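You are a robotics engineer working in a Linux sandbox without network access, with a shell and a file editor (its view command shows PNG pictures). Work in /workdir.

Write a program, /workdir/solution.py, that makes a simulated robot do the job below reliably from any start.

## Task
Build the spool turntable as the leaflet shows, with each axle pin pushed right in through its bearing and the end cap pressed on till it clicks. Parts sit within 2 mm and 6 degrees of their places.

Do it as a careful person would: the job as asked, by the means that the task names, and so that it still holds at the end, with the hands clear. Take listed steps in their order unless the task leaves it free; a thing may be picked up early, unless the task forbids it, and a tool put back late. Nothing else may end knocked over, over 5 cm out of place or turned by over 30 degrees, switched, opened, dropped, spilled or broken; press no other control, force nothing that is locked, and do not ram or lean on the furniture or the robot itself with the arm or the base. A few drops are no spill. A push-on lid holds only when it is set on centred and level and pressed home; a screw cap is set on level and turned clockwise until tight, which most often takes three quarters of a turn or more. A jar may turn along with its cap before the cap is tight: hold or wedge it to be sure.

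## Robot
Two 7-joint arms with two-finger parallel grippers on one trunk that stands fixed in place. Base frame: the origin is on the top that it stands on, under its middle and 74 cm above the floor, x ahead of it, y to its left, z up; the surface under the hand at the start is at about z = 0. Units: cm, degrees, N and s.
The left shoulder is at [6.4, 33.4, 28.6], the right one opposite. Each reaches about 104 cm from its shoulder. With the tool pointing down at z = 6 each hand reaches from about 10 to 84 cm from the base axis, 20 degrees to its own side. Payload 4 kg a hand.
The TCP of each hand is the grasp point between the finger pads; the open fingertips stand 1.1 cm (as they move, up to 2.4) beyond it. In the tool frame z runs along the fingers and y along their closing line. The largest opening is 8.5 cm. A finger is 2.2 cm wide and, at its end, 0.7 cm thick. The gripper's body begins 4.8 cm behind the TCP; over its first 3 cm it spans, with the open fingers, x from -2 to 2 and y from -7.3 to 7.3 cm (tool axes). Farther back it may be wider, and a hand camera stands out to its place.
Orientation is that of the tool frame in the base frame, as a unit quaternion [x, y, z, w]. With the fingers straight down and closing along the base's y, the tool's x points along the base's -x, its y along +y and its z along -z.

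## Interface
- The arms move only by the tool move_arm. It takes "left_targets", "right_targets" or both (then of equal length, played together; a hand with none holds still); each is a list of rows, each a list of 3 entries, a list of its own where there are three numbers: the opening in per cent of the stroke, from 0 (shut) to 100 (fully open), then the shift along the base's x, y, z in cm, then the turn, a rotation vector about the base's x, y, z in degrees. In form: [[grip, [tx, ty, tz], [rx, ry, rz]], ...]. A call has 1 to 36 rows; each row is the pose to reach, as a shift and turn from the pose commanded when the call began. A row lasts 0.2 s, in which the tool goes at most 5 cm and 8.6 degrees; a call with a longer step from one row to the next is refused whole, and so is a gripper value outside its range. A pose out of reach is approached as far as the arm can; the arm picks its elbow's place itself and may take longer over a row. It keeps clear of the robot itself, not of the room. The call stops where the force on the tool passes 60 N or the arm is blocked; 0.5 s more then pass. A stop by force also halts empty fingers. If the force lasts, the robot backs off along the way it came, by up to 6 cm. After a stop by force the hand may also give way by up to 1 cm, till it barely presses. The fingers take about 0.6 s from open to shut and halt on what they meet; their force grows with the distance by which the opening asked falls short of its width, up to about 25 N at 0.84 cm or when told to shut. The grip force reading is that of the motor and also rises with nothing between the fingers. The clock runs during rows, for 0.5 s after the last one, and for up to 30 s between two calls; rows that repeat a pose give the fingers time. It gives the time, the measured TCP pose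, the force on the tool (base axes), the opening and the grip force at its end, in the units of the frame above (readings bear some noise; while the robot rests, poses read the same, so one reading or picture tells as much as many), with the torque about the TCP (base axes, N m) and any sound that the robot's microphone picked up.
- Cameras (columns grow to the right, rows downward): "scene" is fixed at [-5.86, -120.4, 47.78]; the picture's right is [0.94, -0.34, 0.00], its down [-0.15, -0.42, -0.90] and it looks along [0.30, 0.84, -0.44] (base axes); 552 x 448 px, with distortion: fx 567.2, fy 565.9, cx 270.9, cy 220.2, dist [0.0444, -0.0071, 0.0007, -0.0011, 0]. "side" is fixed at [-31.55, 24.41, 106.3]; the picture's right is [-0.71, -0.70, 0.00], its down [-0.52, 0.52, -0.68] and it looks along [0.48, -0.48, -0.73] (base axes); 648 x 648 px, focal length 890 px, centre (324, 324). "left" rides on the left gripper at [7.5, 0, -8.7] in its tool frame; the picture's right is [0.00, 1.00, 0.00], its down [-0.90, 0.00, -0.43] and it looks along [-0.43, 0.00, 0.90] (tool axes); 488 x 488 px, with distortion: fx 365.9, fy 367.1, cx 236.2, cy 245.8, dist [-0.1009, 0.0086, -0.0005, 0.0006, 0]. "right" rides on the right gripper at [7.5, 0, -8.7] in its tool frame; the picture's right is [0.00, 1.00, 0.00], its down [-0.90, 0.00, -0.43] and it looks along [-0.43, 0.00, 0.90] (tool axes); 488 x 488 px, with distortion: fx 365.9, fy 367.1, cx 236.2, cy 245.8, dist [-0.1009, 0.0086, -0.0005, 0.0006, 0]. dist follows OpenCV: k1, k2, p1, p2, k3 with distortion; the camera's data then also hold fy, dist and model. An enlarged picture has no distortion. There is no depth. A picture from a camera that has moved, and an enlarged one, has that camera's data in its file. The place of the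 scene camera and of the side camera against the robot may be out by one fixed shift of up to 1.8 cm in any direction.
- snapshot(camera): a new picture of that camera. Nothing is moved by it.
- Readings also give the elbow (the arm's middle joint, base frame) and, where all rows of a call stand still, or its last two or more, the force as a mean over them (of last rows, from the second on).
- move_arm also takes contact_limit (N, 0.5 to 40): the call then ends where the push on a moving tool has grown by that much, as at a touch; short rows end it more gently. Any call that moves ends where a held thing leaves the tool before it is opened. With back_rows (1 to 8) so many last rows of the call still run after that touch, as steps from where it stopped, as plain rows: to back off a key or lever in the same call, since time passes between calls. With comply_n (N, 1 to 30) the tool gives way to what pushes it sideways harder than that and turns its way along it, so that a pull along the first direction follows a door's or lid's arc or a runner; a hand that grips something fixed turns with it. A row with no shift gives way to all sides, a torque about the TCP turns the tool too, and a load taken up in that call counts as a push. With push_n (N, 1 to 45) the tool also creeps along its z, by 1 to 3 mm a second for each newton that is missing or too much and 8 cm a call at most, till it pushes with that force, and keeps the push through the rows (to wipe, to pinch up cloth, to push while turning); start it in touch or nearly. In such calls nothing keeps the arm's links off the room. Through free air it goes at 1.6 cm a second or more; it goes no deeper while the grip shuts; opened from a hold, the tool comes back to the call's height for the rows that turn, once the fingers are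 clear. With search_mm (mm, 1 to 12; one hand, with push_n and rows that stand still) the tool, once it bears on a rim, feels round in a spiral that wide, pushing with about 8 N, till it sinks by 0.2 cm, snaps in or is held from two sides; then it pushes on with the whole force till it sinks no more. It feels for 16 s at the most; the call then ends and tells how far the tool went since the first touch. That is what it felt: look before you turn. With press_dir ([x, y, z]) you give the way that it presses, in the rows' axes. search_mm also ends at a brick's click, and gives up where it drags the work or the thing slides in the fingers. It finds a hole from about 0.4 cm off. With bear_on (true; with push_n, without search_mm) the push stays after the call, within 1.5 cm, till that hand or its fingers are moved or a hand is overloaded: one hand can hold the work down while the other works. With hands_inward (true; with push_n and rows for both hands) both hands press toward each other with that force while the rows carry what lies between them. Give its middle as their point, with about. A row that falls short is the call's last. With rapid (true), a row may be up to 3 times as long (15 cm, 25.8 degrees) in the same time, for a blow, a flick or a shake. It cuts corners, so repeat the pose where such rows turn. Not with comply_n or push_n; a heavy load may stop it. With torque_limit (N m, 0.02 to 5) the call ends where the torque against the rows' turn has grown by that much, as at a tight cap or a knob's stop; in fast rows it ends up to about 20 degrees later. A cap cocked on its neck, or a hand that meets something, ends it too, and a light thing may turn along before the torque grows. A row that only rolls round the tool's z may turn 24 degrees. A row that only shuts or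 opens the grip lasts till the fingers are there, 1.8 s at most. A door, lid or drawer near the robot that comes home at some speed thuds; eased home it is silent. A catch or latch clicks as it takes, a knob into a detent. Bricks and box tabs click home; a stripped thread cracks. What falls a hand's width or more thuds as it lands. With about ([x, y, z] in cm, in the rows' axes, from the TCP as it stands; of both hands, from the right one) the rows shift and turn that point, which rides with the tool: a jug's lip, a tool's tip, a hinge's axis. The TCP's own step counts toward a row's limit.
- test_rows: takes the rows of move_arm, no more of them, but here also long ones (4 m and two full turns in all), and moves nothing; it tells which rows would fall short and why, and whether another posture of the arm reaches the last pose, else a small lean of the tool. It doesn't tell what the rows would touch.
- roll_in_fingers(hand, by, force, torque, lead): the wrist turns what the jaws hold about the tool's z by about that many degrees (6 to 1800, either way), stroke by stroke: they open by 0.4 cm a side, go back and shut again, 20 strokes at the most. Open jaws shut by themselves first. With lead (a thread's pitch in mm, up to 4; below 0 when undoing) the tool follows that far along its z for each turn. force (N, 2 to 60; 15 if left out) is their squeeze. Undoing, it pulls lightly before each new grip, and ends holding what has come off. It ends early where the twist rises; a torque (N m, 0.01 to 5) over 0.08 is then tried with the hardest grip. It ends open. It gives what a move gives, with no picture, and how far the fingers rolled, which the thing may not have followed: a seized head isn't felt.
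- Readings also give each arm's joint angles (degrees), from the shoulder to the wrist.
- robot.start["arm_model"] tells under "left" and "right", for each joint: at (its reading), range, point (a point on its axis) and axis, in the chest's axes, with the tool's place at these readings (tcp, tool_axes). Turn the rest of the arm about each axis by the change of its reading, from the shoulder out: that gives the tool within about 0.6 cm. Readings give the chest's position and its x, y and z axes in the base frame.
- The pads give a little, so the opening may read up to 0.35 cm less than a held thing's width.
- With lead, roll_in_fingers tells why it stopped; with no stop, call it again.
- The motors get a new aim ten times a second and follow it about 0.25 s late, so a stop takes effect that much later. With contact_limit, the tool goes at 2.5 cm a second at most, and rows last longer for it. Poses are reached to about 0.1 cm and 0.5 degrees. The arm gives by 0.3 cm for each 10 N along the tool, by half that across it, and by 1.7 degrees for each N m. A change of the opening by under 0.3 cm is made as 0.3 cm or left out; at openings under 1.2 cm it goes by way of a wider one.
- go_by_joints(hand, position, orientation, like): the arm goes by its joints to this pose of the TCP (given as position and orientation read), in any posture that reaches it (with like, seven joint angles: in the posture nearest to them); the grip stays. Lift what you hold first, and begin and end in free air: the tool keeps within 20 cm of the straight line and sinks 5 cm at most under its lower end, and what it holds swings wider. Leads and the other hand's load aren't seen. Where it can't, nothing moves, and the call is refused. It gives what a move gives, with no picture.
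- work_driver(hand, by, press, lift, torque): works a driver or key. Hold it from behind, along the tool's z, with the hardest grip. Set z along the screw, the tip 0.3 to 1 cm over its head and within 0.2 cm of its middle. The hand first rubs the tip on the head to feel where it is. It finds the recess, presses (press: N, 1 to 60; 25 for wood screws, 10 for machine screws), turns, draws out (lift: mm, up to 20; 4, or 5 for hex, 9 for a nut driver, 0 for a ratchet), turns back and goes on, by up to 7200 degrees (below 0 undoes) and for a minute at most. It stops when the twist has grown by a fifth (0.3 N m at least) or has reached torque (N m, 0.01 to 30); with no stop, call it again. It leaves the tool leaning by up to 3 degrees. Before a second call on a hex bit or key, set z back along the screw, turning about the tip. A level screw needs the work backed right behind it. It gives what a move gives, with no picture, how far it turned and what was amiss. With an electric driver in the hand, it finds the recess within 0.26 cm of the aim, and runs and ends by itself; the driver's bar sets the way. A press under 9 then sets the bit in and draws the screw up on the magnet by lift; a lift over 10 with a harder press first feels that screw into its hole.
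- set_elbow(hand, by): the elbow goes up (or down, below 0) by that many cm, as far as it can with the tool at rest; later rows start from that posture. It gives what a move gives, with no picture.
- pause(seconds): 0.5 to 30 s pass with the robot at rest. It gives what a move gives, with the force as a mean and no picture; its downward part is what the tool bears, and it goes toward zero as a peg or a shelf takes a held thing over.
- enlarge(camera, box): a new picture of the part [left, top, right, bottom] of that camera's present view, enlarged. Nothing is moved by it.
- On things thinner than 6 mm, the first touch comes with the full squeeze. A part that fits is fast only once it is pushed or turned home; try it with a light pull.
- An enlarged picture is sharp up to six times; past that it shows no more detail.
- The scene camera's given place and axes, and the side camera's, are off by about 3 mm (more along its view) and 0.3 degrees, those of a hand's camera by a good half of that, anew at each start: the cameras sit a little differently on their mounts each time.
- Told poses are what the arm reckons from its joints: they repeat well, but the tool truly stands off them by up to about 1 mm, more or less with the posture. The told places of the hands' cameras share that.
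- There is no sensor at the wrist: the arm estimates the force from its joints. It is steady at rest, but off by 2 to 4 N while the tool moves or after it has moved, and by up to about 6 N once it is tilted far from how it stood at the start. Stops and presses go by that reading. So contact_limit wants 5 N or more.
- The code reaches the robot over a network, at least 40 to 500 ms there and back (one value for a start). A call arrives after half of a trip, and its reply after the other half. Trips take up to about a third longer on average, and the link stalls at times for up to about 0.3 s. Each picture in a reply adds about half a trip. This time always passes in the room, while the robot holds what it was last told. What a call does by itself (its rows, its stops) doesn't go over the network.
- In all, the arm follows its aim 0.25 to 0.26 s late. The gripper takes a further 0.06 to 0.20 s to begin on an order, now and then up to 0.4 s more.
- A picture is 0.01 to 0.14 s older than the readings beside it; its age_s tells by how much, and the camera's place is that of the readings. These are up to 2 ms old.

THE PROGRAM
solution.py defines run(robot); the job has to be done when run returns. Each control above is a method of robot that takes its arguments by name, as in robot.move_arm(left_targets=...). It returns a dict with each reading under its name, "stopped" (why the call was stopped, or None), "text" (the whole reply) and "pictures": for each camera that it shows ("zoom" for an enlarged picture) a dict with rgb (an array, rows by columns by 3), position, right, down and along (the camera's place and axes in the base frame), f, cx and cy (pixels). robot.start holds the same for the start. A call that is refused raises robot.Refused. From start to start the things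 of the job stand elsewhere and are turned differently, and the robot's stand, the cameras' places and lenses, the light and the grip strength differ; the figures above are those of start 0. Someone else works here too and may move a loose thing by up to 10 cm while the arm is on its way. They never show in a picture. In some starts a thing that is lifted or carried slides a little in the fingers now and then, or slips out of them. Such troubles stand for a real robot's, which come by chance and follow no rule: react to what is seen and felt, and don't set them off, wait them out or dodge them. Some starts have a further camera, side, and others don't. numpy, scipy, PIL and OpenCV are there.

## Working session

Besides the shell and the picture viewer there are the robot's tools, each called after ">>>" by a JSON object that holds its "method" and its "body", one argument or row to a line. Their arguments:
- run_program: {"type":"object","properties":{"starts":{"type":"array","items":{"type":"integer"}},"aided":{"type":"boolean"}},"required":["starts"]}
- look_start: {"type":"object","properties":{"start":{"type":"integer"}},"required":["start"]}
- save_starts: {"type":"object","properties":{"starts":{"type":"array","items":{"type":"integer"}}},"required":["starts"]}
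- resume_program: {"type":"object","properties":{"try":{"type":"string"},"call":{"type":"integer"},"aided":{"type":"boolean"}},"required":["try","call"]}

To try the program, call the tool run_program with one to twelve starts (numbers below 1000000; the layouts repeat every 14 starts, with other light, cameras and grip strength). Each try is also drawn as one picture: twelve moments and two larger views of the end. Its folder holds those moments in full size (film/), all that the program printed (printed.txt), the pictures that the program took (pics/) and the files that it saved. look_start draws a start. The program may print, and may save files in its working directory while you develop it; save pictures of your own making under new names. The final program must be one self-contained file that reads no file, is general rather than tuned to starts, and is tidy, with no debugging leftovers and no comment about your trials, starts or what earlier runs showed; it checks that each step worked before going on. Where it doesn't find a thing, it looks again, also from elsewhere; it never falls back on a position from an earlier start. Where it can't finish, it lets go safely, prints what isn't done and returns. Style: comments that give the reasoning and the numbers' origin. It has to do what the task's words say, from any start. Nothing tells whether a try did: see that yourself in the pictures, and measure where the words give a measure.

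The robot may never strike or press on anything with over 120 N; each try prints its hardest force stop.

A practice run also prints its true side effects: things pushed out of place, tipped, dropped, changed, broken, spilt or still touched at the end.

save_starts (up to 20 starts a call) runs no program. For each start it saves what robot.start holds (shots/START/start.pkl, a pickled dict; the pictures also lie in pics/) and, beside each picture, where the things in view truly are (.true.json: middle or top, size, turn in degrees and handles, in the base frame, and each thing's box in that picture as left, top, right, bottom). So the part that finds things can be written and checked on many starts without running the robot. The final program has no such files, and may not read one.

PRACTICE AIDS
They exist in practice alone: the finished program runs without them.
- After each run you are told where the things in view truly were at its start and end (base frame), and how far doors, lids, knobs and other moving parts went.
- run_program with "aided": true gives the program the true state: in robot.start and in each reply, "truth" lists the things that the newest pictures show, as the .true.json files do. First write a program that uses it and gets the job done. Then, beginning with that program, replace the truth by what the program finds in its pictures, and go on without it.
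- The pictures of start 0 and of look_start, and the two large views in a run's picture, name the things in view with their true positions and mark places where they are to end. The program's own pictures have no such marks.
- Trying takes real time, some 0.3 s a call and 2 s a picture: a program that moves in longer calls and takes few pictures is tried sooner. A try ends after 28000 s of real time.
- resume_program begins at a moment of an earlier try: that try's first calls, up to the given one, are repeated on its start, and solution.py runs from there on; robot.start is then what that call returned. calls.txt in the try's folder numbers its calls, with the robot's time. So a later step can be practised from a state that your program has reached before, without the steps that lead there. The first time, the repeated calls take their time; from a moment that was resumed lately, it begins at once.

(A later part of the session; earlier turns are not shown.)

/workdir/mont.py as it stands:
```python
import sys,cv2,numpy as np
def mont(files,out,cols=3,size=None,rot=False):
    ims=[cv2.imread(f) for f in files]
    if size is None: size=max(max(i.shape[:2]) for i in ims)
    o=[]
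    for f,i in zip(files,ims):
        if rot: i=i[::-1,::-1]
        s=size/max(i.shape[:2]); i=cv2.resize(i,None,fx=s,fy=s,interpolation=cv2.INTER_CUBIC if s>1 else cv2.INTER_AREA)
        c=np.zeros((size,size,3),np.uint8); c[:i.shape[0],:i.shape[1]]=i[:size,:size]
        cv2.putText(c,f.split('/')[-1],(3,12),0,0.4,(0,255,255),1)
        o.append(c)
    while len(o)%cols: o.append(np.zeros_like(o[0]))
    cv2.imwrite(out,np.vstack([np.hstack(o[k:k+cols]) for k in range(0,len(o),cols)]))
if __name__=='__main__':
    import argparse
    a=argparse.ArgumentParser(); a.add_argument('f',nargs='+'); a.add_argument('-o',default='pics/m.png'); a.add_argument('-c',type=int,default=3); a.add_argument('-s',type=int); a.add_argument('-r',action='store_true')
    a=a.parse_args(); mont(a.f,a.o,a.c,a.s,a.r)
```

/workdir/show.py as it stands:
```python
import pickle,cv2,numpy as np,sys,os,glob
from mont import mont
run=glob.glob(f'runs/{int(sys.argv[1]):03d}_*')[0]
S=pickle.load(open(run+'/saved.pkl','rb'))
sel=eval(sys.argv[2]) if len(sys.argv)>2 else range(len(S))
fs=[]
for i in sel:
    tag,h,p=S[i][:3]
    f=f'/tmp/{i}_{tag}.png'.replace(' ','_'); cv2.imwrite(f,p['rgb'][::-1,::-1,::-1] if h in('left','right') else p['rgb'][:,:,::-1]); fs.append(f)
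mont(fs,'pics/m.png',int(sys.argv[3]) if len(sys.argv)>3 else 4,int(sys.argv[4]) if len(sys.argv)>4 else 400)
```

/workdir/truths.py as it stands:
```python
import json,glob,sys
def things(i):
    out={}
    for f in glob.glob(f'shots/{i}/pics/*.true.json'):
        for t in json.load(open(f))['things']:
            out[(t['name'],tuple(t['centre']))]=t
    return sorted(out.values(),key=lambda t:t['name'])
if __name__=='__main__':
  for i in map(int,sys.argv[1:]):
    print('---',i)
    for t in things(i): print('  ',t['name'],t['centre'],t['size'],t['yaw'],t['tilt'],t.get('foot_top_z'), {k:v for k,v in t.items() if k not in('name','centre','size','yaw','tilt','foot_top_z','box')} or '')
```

View /workdir/pics/m.png

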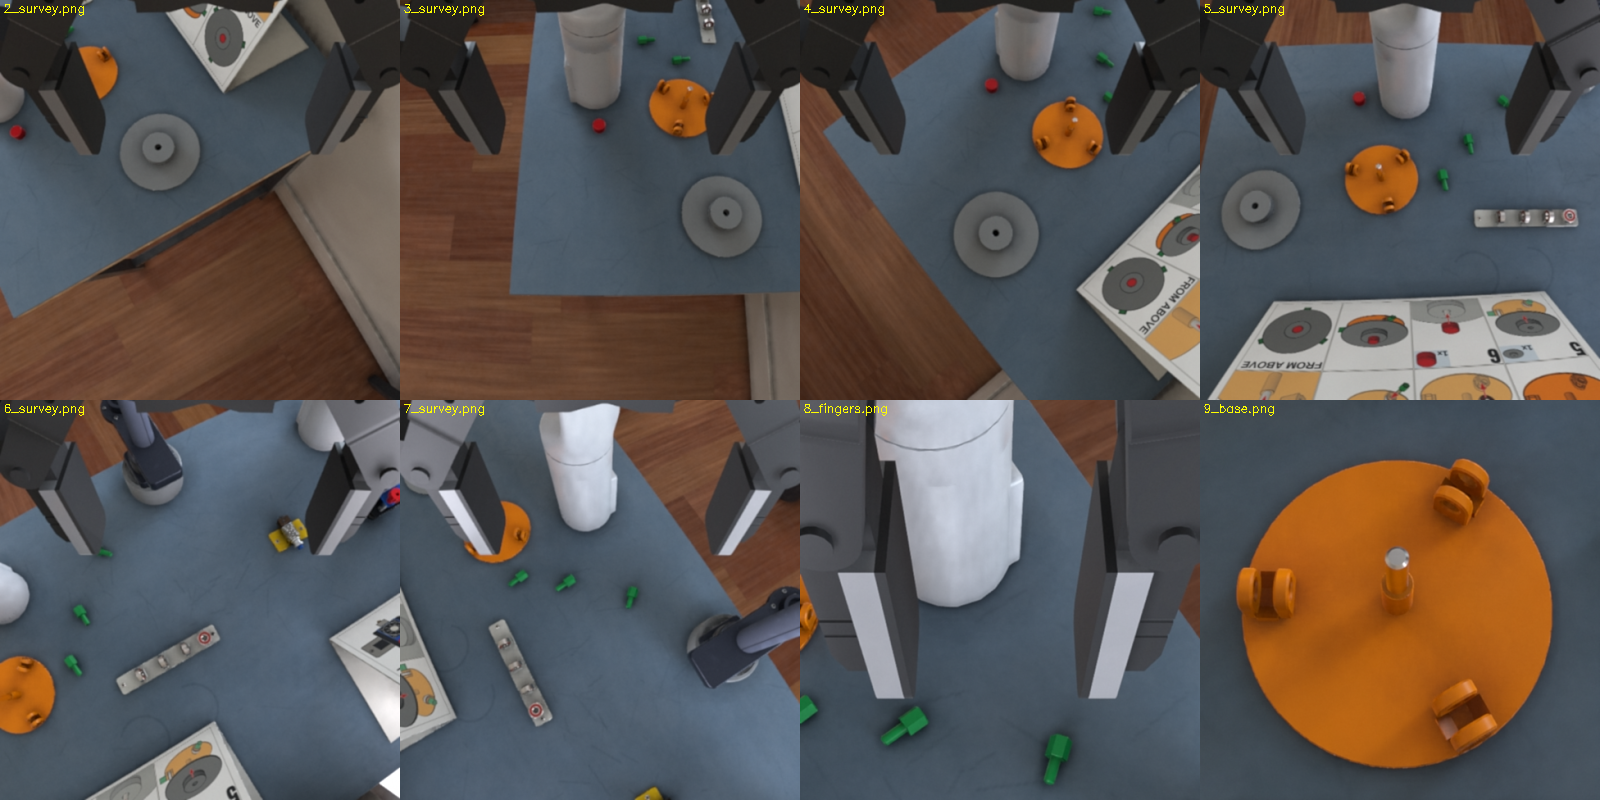

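```bash
cd /workdir; python3 show.py 3 "[8,9,10,12,13,14]" 3 488; cp pics/m.png pics/m1.png; python3 show.py 4 "[1,2,3,5,7,8,10,11,15]" 3 488; cp pics/m.png pics/m2.png
```

```text
(no output)
```

View /workdir/pics/m1.png

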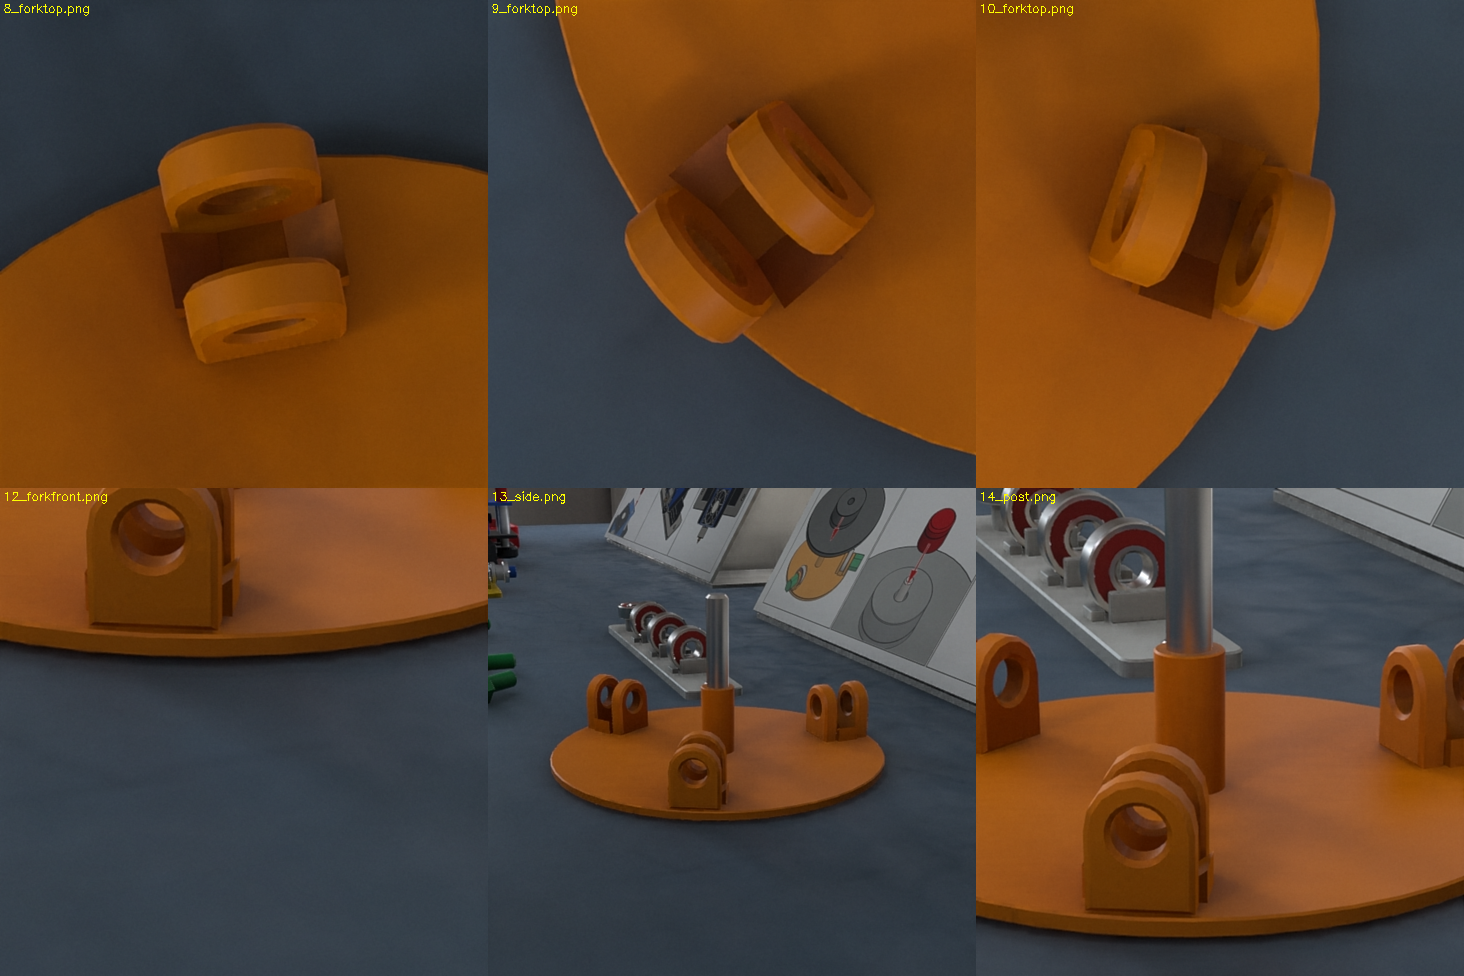

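View /workdir/pics/m2.png

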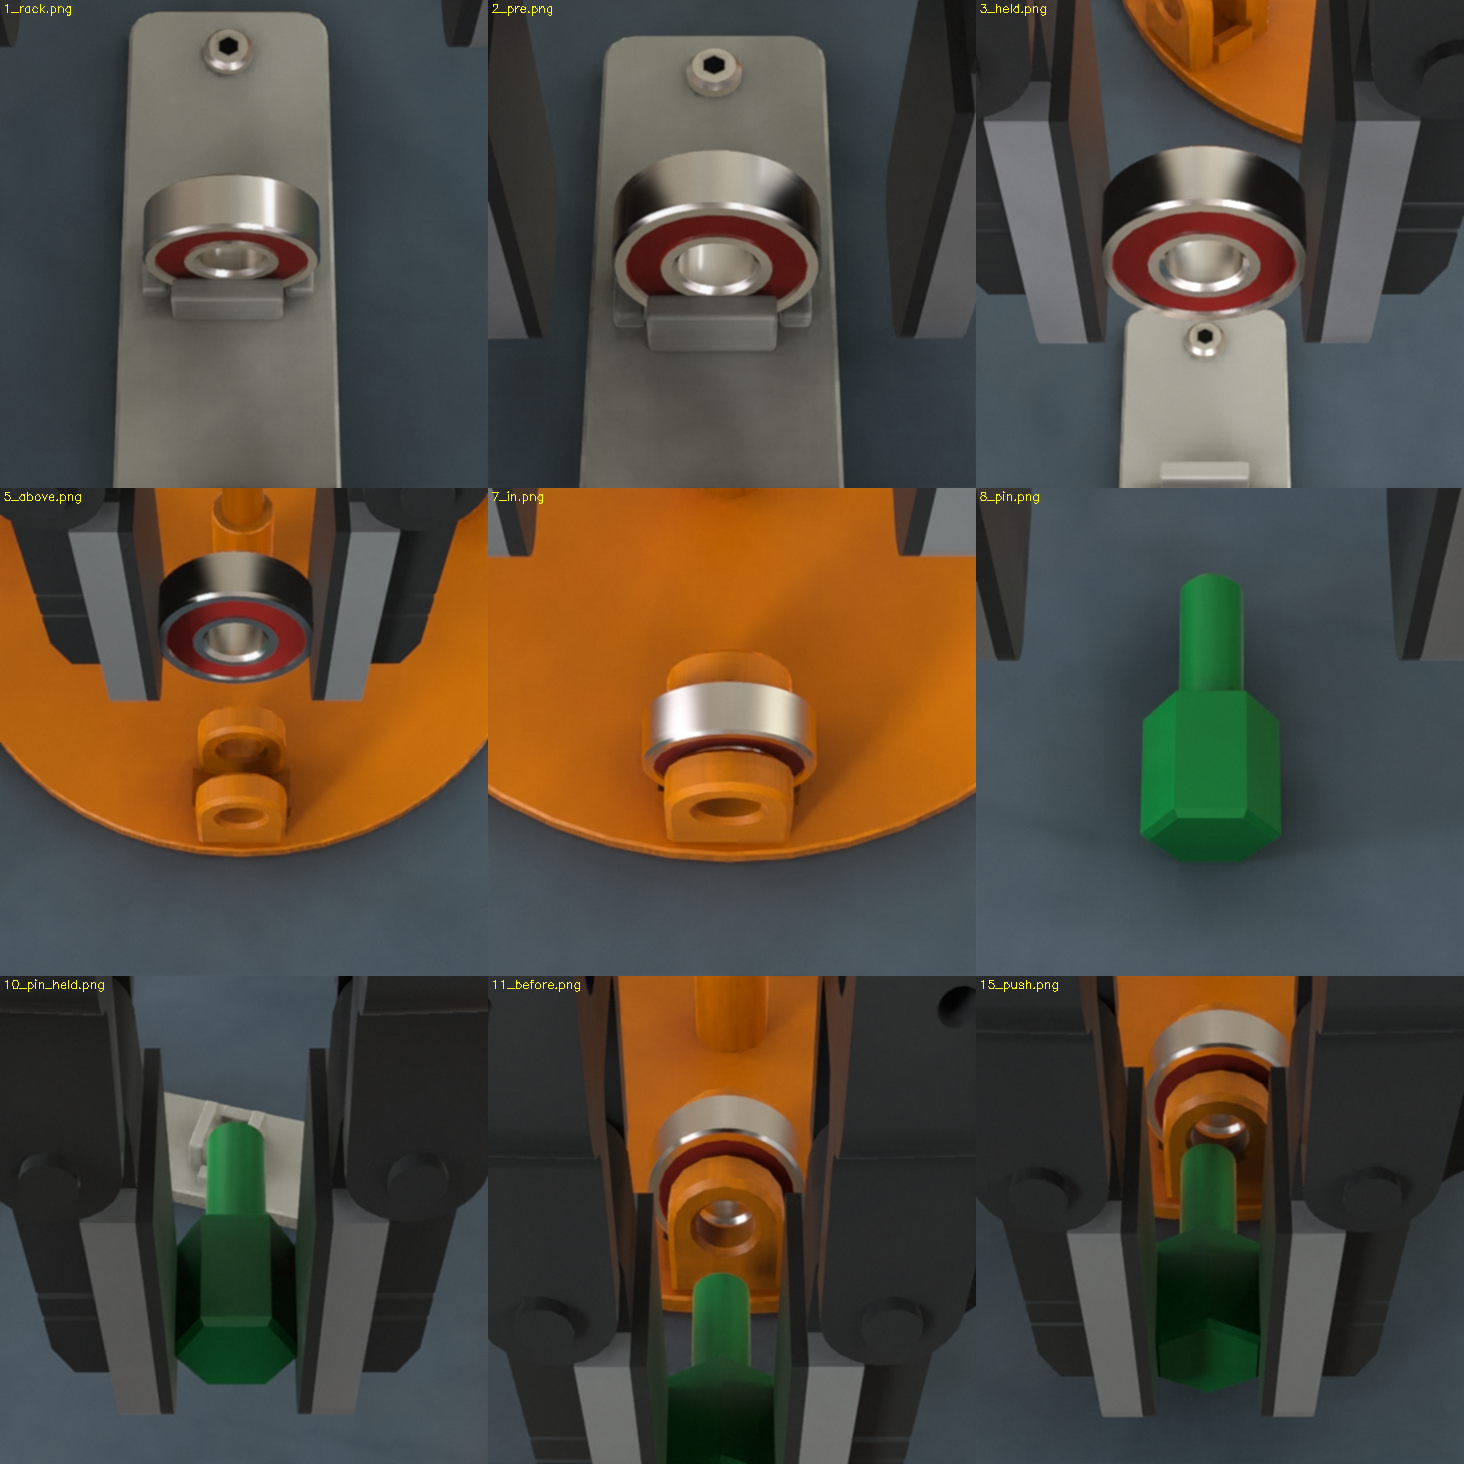

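```bash
cd /workdir; python3 show.py 8 "[0,1,2,3,4,5]" 3 440; cp pics/m.png pics/m1.png; python3 show.py 9 "[0,1,3,5,6,7]" 3 440; cp pics/m.png pics/m2.png; cat exp/e8.py; cat runs/010_start8/printed.txt | tail -20 | cut -c1-400
```

```text
def run(robot):
    d=Dev(robot); h='right'; d.grip[h]=0
    B=np.array([25.2,-21.4,0]); p=d.cmd[h][0]
    for k in range(1,7):
        r=d.go(h,p-Z*0.15*k,step=0.1,hold=2); tr(d,B,2,names=('end cap','platter'))
        if 'click' in r['text']: print(r['text'][-300:], [k for k in r if not k.startswith(('left','right'))]); break
    d.zoom(h,B+Z*6,2.5,'pressed'); d.sync(h)
    d.setgrip(h,pct(3.5)); d.go(h,p+Z*6); d.zoom(h,B+Z*5,3.5,'done'); d.zoom(h,B+Z*4,8,'done'); tr(d,B,7)
    d.go(h,[29,-33,16],tool(170,30)); R=tool(110,50); d.go(h,d.camat(B+Z*3,24,R),R); d.zoom(h,B+Z*3,8,'side'); d.zoom(h,B+Z*5,3.5,'side')
    d.dump()
[1]  t=174.8 r p=[ 24.18 -28.7    6.56] F=[-0.1, 1.1, 0.3] w=0.0 g=19.5  
   T 
[2]  t=176.3 r p=[ 24.21 -28.7    6.36] F=[-0.4, 0.6, 0.6] w=0.0 g=19.9  
   T 
[3]  t=177.7 r p=[ 24.23 -28.72   6.25] F=[-0.9, 0.2, 1.1] w=0.0 g=19.6  
   T 
[4]  t=179.2 r p=[ 24.17 -28.77   6.11] F=[-0.6, 0.9, 0.1] w=0.0 g=19.2  
   T 
[5]  t=180.7 r p=[ 24.18 -28.78   5.88] F=[-0.1, 0.7, 0.3] w=0.0 g=19.7  
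   T 
[6]  t=182.1 r p=[ 24.17 -28.77   5.79] F=[0.3, 0.7, 0.3] w=0.0 g=19.3  
   T 
[8] grip t=183.6 r p=[ 24.17 -28.77   5.79] F=[0.4, 0.7, 0.3] w=3.46 g=0.0  
[9]  t=184.6 r p=[ 24.17 -28.66  12.72] F=[0.1, 1.2, 0.2] w=3.46 g=0.2  
   T tur[25.2, -21.4, 3.0],7,0 bal[20.6, -19.5, 1.6],67,90 bal[25.2, -21.4, 3.2],-90,0 axl[19.8, -19.1, 1.6],-109,92
[12]  t=186.1 r p=[ 28.94 -32.95  15.96] F=[0.0, 1.0, 0.2] w=3.46 g=0.0  
[13]  t=188.3 r p=[ 29.24 -32.37   9.17] F=[1.1, 0.5, 0.2] w=3.46 g=0.1  
```

View /workdir/pics/m1.png

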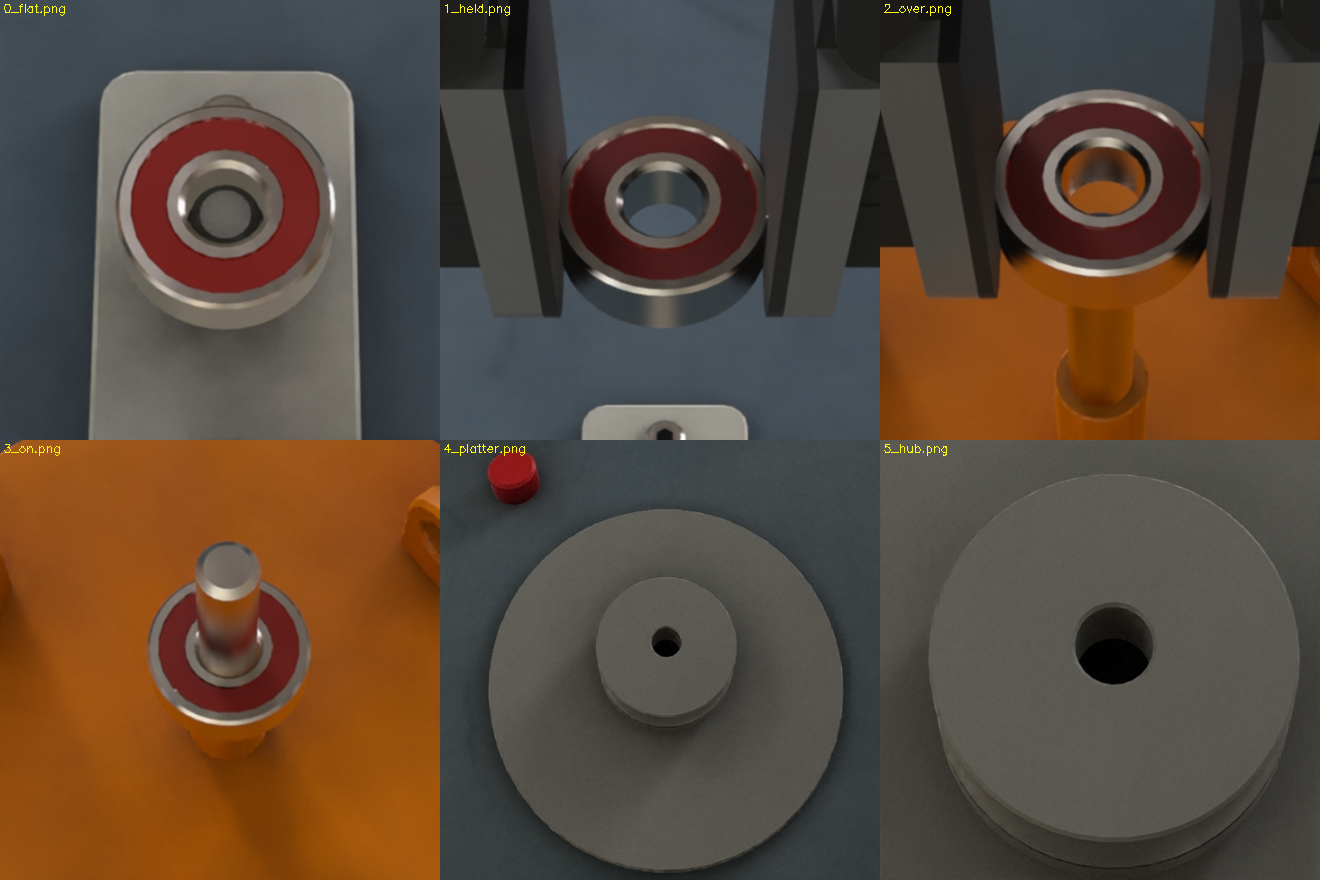

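View /workdir/pics/m2.png

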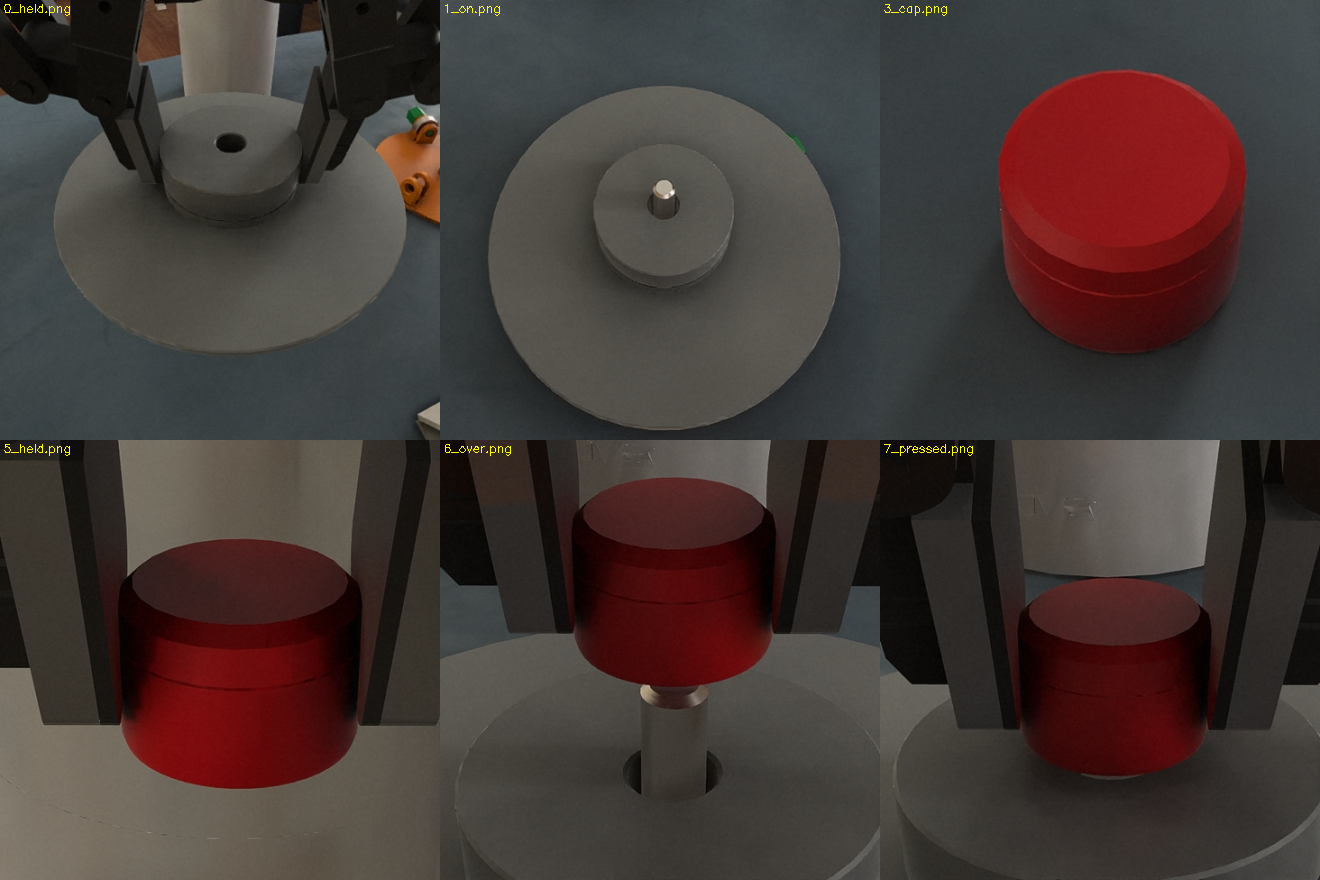

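```bash
cd /workdir; cat > plotlay.py <<'E'
import numpy as np, cv2
from truths import things
S=3.6
def P(x,y): return (int((25-y)*S),int((52-x)*S))
tiles=[]
for i in range(14):
    im=np.full((int(68*S),int(110*S),3),255,np.uint8)
    cv2.circle(im,P(6,-33),int(4.6*S),(150,150,150),-1); cv2.circle(im,P(0,0),int(4.7*S),(90,90,90),-1)
    cv2.circle(im,P(6,-33),int(25*S),(200,200,200),1); cv2.circle(im,P(6,33),int(72*S),(255,200,200),1)
    for t in things(i):
        x,y,_=t['centre']; n=t['name']; a=np.radians(t['yaw'])
        if n=='turntable base':
            cv2.circle(im,P(x,y),int(6.1*S),(0,140,255),-1)
            for k in range(3):
                b=a+np.radians(30+120*k); cv2.line(im,P(x+4*np.cos(b),y+4*np.sin(b)),P(x+10*np.cos(b),y+10*np.sin(b)),(0,0,0),1)
        elif n=='platter': cv2.circle(im,P(x,y),int(6.8*S),(120,120,120),-1)
        elif n=='end cap': cv2.circle(im,P(x,y),4,(0,0,255),-1)
        elif n=='ball bearing': cv2.circle(im,P(x,y),4,(200,0,200),-1 if t['tilt'] else 1)
        elif n=='axle pin':
            cv2.line(im,P(x-1.75*np.cos(a),y-1.75*np.sin(a)),P(x+1.75*np.cos(a),y+1.75*np.sin(a)),(0,160,0),2); cv2.circle(im,P(x+np.cos(a),y+np.sin(a)),3,(0,160,0),-1)
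        else:
            sx,sy,_=t['size']; c,s=np.cos(a),np.sin(a)
            pts=[P(x+u*sx/2*c-v*sy/2*s,y+u*sx/2*s+v*sy/2*c) for u,v in((1,1),(1,-1),(-1,-1),(-1,1))]
            cv2.polylines(im,[np.array(pts)],True,(255,0,0),1)
    cv2.putText(im,str(i),(5,235),0,0.6,(0,0,0),2); im[:,0]=0; im[0]=0
    tiles.append(im)
tiles+= [np.zeros_like(tiles[0])]*2
cv2.imwrite('pics/m.png',np.vstack([np.hstack(tiles[k:k+4]) for k in range(0,16,4)]))
E
python3 plotlay.py; python3 - <<'E'
import pickle
s=pickle.load(open('/workdir/shots/0/start.pkl','rb'))
print(s.keys()); import json
m=s['arm_model']
for h in m:
    print(h,m[h] if h=='right' else '')
E
```

```text
dict_keys(['stopped', 'text', 't', 'left_position', 'left_orientation', 'left_contact_force', 'left_ft_torque', 'left_width', 'left_finger_force', 'left_joint angles', 'left_elbow', 'right_position', 'right_orientation', 'right_contact_force', 'right_ft_torque', 'right_width', 'right_finger_force', 'right_joint angles', 'right_elbow', 'chest position', 'chest axes', 'pictures', 'arm_model'])
left 
right {'at': [-11.91, 29.1, 28.92, 83.09, -14.39, 71.48, -137.65], 'range': [[-175.0, 175.0], [-126.0, 126.0], [-175.0, 175.0], [2.0, 145.0], [-175.0, 175.0], [-117.0, 117.0], [-175.0, 175.0]], 'point': [[6.0, -33.0, -12.83], [5.89, -33.53, 0.0], [15.77, -36.26, 18.39], [26.16, -37.88, 36.62], [41.15, -50.7, 29.85], [48.59, -57.45, 26.49], [48.61, -57.44, 9.74]], 'axis': [[0.0, 0.0, 1.0], [0.2064, 0.9785, 0.0], [-0.4759, 0.1004, -0.8737], [0.5941, 0.7692, -0.2352], [-0.7011, 0.6386, 0.3175], [0.6735, 0.7392, 0.0004], [-0.0004, -0.0002, 1.0]], 'slides': [False, False, False, False, False, False, False], 'tcp': [48.61, -57.43, -4.46], 'tool_axes': [[-1.0, -0.0002, -0.0004], [-0.0002, 1.0, 0.0002], [0.0004, 0.0002, -1.0]]}
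```

View /workdir/pics/m.png

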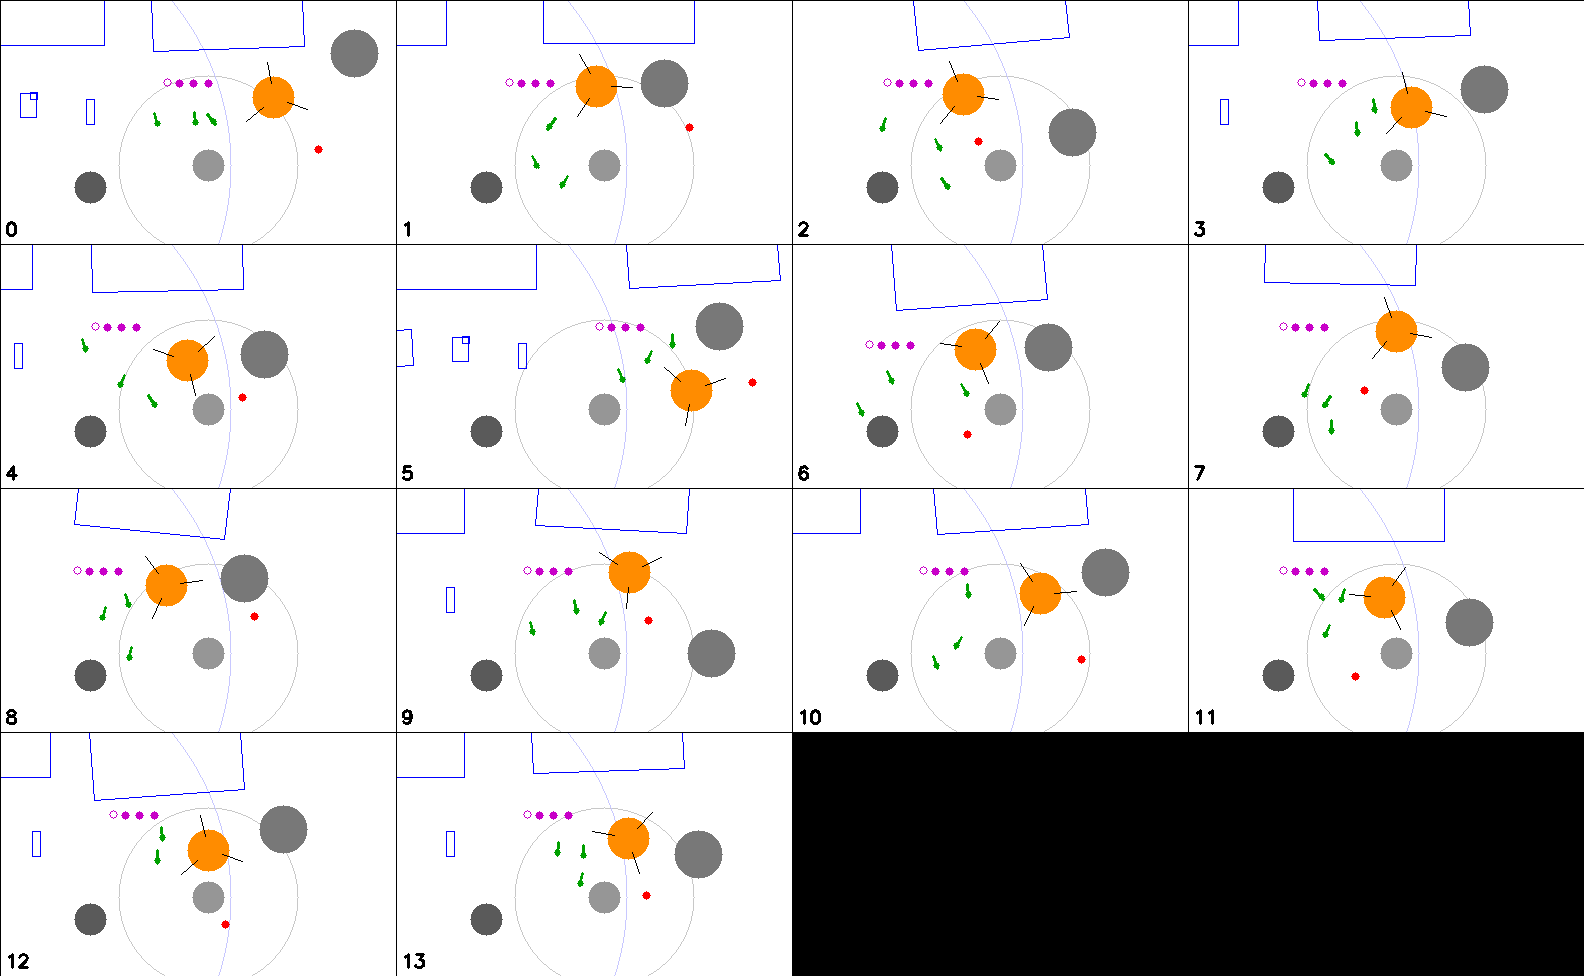

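```bash
cd /workdir; cat exp/e5.py | head -20; python3 - <<'E'
import pickle,cv2,numpy as np
from scipy.spatial.transform import Rotation as Rot
S=pickle.load(open('runs/007_start4/saved.pkl','rb'))
ims=[]
for i in (0,1,2):
    tag,h,p,r,_=S[i]
    o='left' if h=='right' else 'right'
    P=np.array(r[o+'_position']);R=Rot.from_quat(r[o+'_orientation']).as_matrix()
    A=np.array([p['right'],p['down'],p['along']])
    # rectify onto the tool's plane
    s=22; 
    a,z=np.meshgrid(np.arange(-11*s,11*s)/s,np.arange(-20*s,4*s)/s)
    ax=0 if i==0 else 1
    pts=P+a[...,None]*R[:,ax]+z[...,None]*R[:,2]
    d=(pts-np.array(p['position']))@A.T
    u=p['cx']+p['f']*d[...,0]/d[...,2]; v=p['cy']+p['f']*d[...,1]/d[...,2]
    im=cv2.remap(p['rgb'][:,:,::-1],u.astype('f4'),v.astype('f4'),1)
    im=(255*(im/255.)**0.6).astype('u1').copy()
    for k in range(-10,11,2): cv2.line(im,((k+11)*s,0),((k+11)*s,24*s),(0,255,255) if k else (0,0,255),1); cv2.putText(im,str(k),((k+11)*s,12),0,.4,(0,0,255))
    for k in range(-20,4,2): cv2.line(im,(0,(k+20)*s),(22*s,(k+20)*s),(0,255,255) if k else (0,0,255),1); cv2.putText(im,str(k),(0,(k+20)*s),0,.4,(0,0,255))
    ims.append(im); print(tag,r[o+'_width'],'dist' in p, p['f'],np.linalg.norm(P-p['position']))
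cv2.imwrite('pics/m.png',np.hstack(ims))
print({k:v for k,v in S[1][2].items() if k!='rgb'})
E
```

```text
def run(robot):
    d=Dev(robot); h='left'
    sc=robot.start['pictures']['scene']
    def zs(target,half,tag):
        v=np.array(target)-sc['position']; z=v@sc['along']; u=sc['cx']+sc['f']*(v@sc['right'])/z; w=sc['cy']+sc['f']*(v@sc['down'])/z; hp=sc['f']*half/z
        r=robot.enlarge(camera='scene',box=[int(max(0,u-hp)),int(max(0,w-hp)),int(min(551,u+hp)),int(min(447,w+hp))])
        d.saved.append((tag,'scene',r['pictures']['zoom'],{k:v for k,v in d.r.items() if k!='pictures'},None))
    P=np.array([28.,15,24])
    d.go(h,[33,5,32],tool(0)); d.go(h,P,tool(0),hold=2); zs(P+Z*12,17,'side')
    d.go(h,P,tool(90),hold=2); zs(P+Z*12,17,'front open')
    d.setgrip(h,pct(2.2),hold=2); zs(P+Z*5,10,'front 2.2')
    d.setgrip(h,100); d.go(h,[28,45,38],tool(90))
    h='right'
    for p,yaw,pitch in (([30,-58,38],0,-25),([25,-58,38],90,-15),([25,-58,38],150,-15),([33,-33,38],180,-10),([25,-5,38],200,-15),([25,-5,38],120,-15)):
        d.go(h,p,tool(yaw,pitch),hold=2); d.snap(h,'survey')
    d.dump()
side 8.51 False 1079.0 138.82192766274355
front open 8.51 False 1079.0 138.82192766274355
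front 2.2 8.51 False 1630.8 138.82192766274355
{'position': array([28.48, 87.34, 38.89]), 'right': array([-0.9987,  0.0506,  0.    ]), 'down': array([ 0.0112,  0.2203, -0.9754]), 'along': array([-0.0493, -0.9741, -0.2206]), 'f': 1079.0, 'cx': 325.0, 'cy': 390.7, 'age_s': 0.111}
```

View /workdir/pics/m.png

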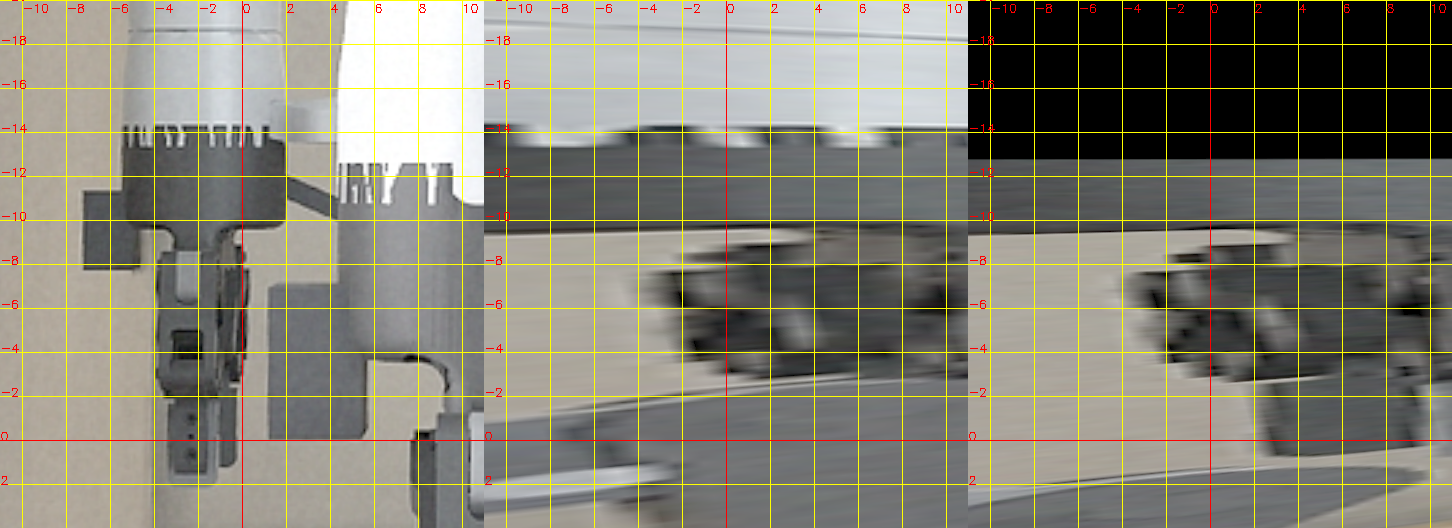

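```bash
cd /workdir; python3 - <<'E'
import pickle,cv2,numpy as np
from scipy.spatial.transform import Rotation as Rot
S=pickle.load(open('runs/007_start4/saved.pkl','rb'))
ims=[]
for i in (0,1,2):
    tag,h,p,r,_=S[i]
    o='left'
    P=np.array(r[o+'_position']);R=Rot.from_quat(r[o+'_orientation']).as_matrix()
    A=np.array([p['right'],p['down'],p['along']])
    s=22; 
    a,z=np.meshgrid(np.arange(-11*s,11*s)/s,np.arange(-20*s,4*s)/s)
    ax=0 if i==0 else 1
    pts=P+a[...,None]*R[:,ax]+z[...,None]*R[:,2]
    d=(pts-np.array(p['position']))@A.T
    u=p['cx']+p['f']*d[...,0]/d[...,2]; v=p['cy']+p['f']*d[...,1]/d[...,2]
    im=cv2.remap(p['rgb'][:,:,::-1],u.astype('f4'),v.astype('f4'),1)
    im=(255*(im/255.)**0.6).astype('u1').copy()
    for k in range(-10,11,2): cv2.line(im,((k+11)*s,0),((k+11)*s,24*s),(0,255,255) if k else (0,0,255),1); cv2.putText(im,str(k),((k+11)*s,12),0,.4,(0,0,255))
    for k in range(-20,4,2): cv2.line(im,(0,(k+20)*s),(22*s,(k+20)*s),(0,255,255) if k else (0,0,255),1); cv2.putText(im,str(k),(0,(k+20)*s),0,.4,(0,0,255))
    ims.append(im)
cv2.imwrite('pics/m.png',np.hstack(ims))
S=pickle.load(open('runs/011_start0/saved.pkl','rb'))
for i in (7,8,9): print({k:v for k,v in S[i][2].items() if k!='rgb'},S[i][2]['rgb'].shape)
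print(S[9][3]['text'])
E
```

```text
{'position': array([17.86, -4.93, 47.92]), 'right': array([ 8.689e-01, -4.949e-01,  3.000e-04]), 'down': array([-0.4765, -0.8364,  0.2712]), 'along': array([-0.134 , -0.2357, -0.9625]), 'f': 365.9, 'cx': 236.2, 'cy': 245.8, 'fy': 367.1, 'dist': array([-0.1009,  0.0086, -0.0005,  0.0006,  0.    ]), 'model': 'radial', 'age_s': 0.099} (488, 488, 3)
{'position': array([17.87, -4.93, 47.91]), 'right': array([ 8.687e-01, -4.953e-01,  2.000e-04]), 'down': array([-0.4768, -0.8361,  0.2713]), 'along': array([-0.1343, -0.2357, -0.9625]), 'f': 840.0, 'cx': 245.8, 'cy': 46.9, 'age_s': 0.082} (488, 488, 3)
{'position': array([ 30.12, -56.33,  29.77]), 'right': array([-0.6931, -0.7209, -0.0009]), 'down': array([-0.6518,  0.6262,  0.4278]), 'along': array([-0.3079,  0.2971, -0.9039]), 'f': 924.0, 'cx': 244.7, 'cy': 425.0, 'age_s': 0.094} (488, 488, 3)
t: 38.9
left_position: [22.0, 55.01, 37.95]
left_orientation: [0.907, 0.421, 0.0, 0.001]
left_contact_force: [0.8, -0.4, 1.1]
left_mean force: [0.88, -0.44, 1.21]
left_ft_torque: [-0.03, 0.1, 0.08]
left_width: 3.0
left_finger_force: 0.1
left_joint angles: [-19.3, -7.7, 29.9, 99.3, 3.7, 87.4, -0.9]
left_elbow: [0.81, 31.8, 70.29]
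right_position: [24.8, -51.08, 21.02]
right_orientation: [0.927, -0.375, 0.001, 0.0]
right_contact_force: [-0.9, -2.1, -1.0]
right_mean force: [-0.72, -2.22, -1.7]
right_ft_torque: [0.25, -0.16, 0.0]
right_width: 8.52
right_finger_force: 0.1
right_joint angles: [-25.4, 0.5, 19.2, 126.0, -0.4, 53.4, 0.9]
right_elbow: [6.3, -33.81, 70.69]
right joints allow a turn about the tool's z of: [170.0, -170.0]
chest position: [0.0, -0.01, 28.58]
chest axes: [[1.0, 0.0, 0.0], [0.0, 1.0, 0.0], [0.0, 0.0, 1.0]]
```

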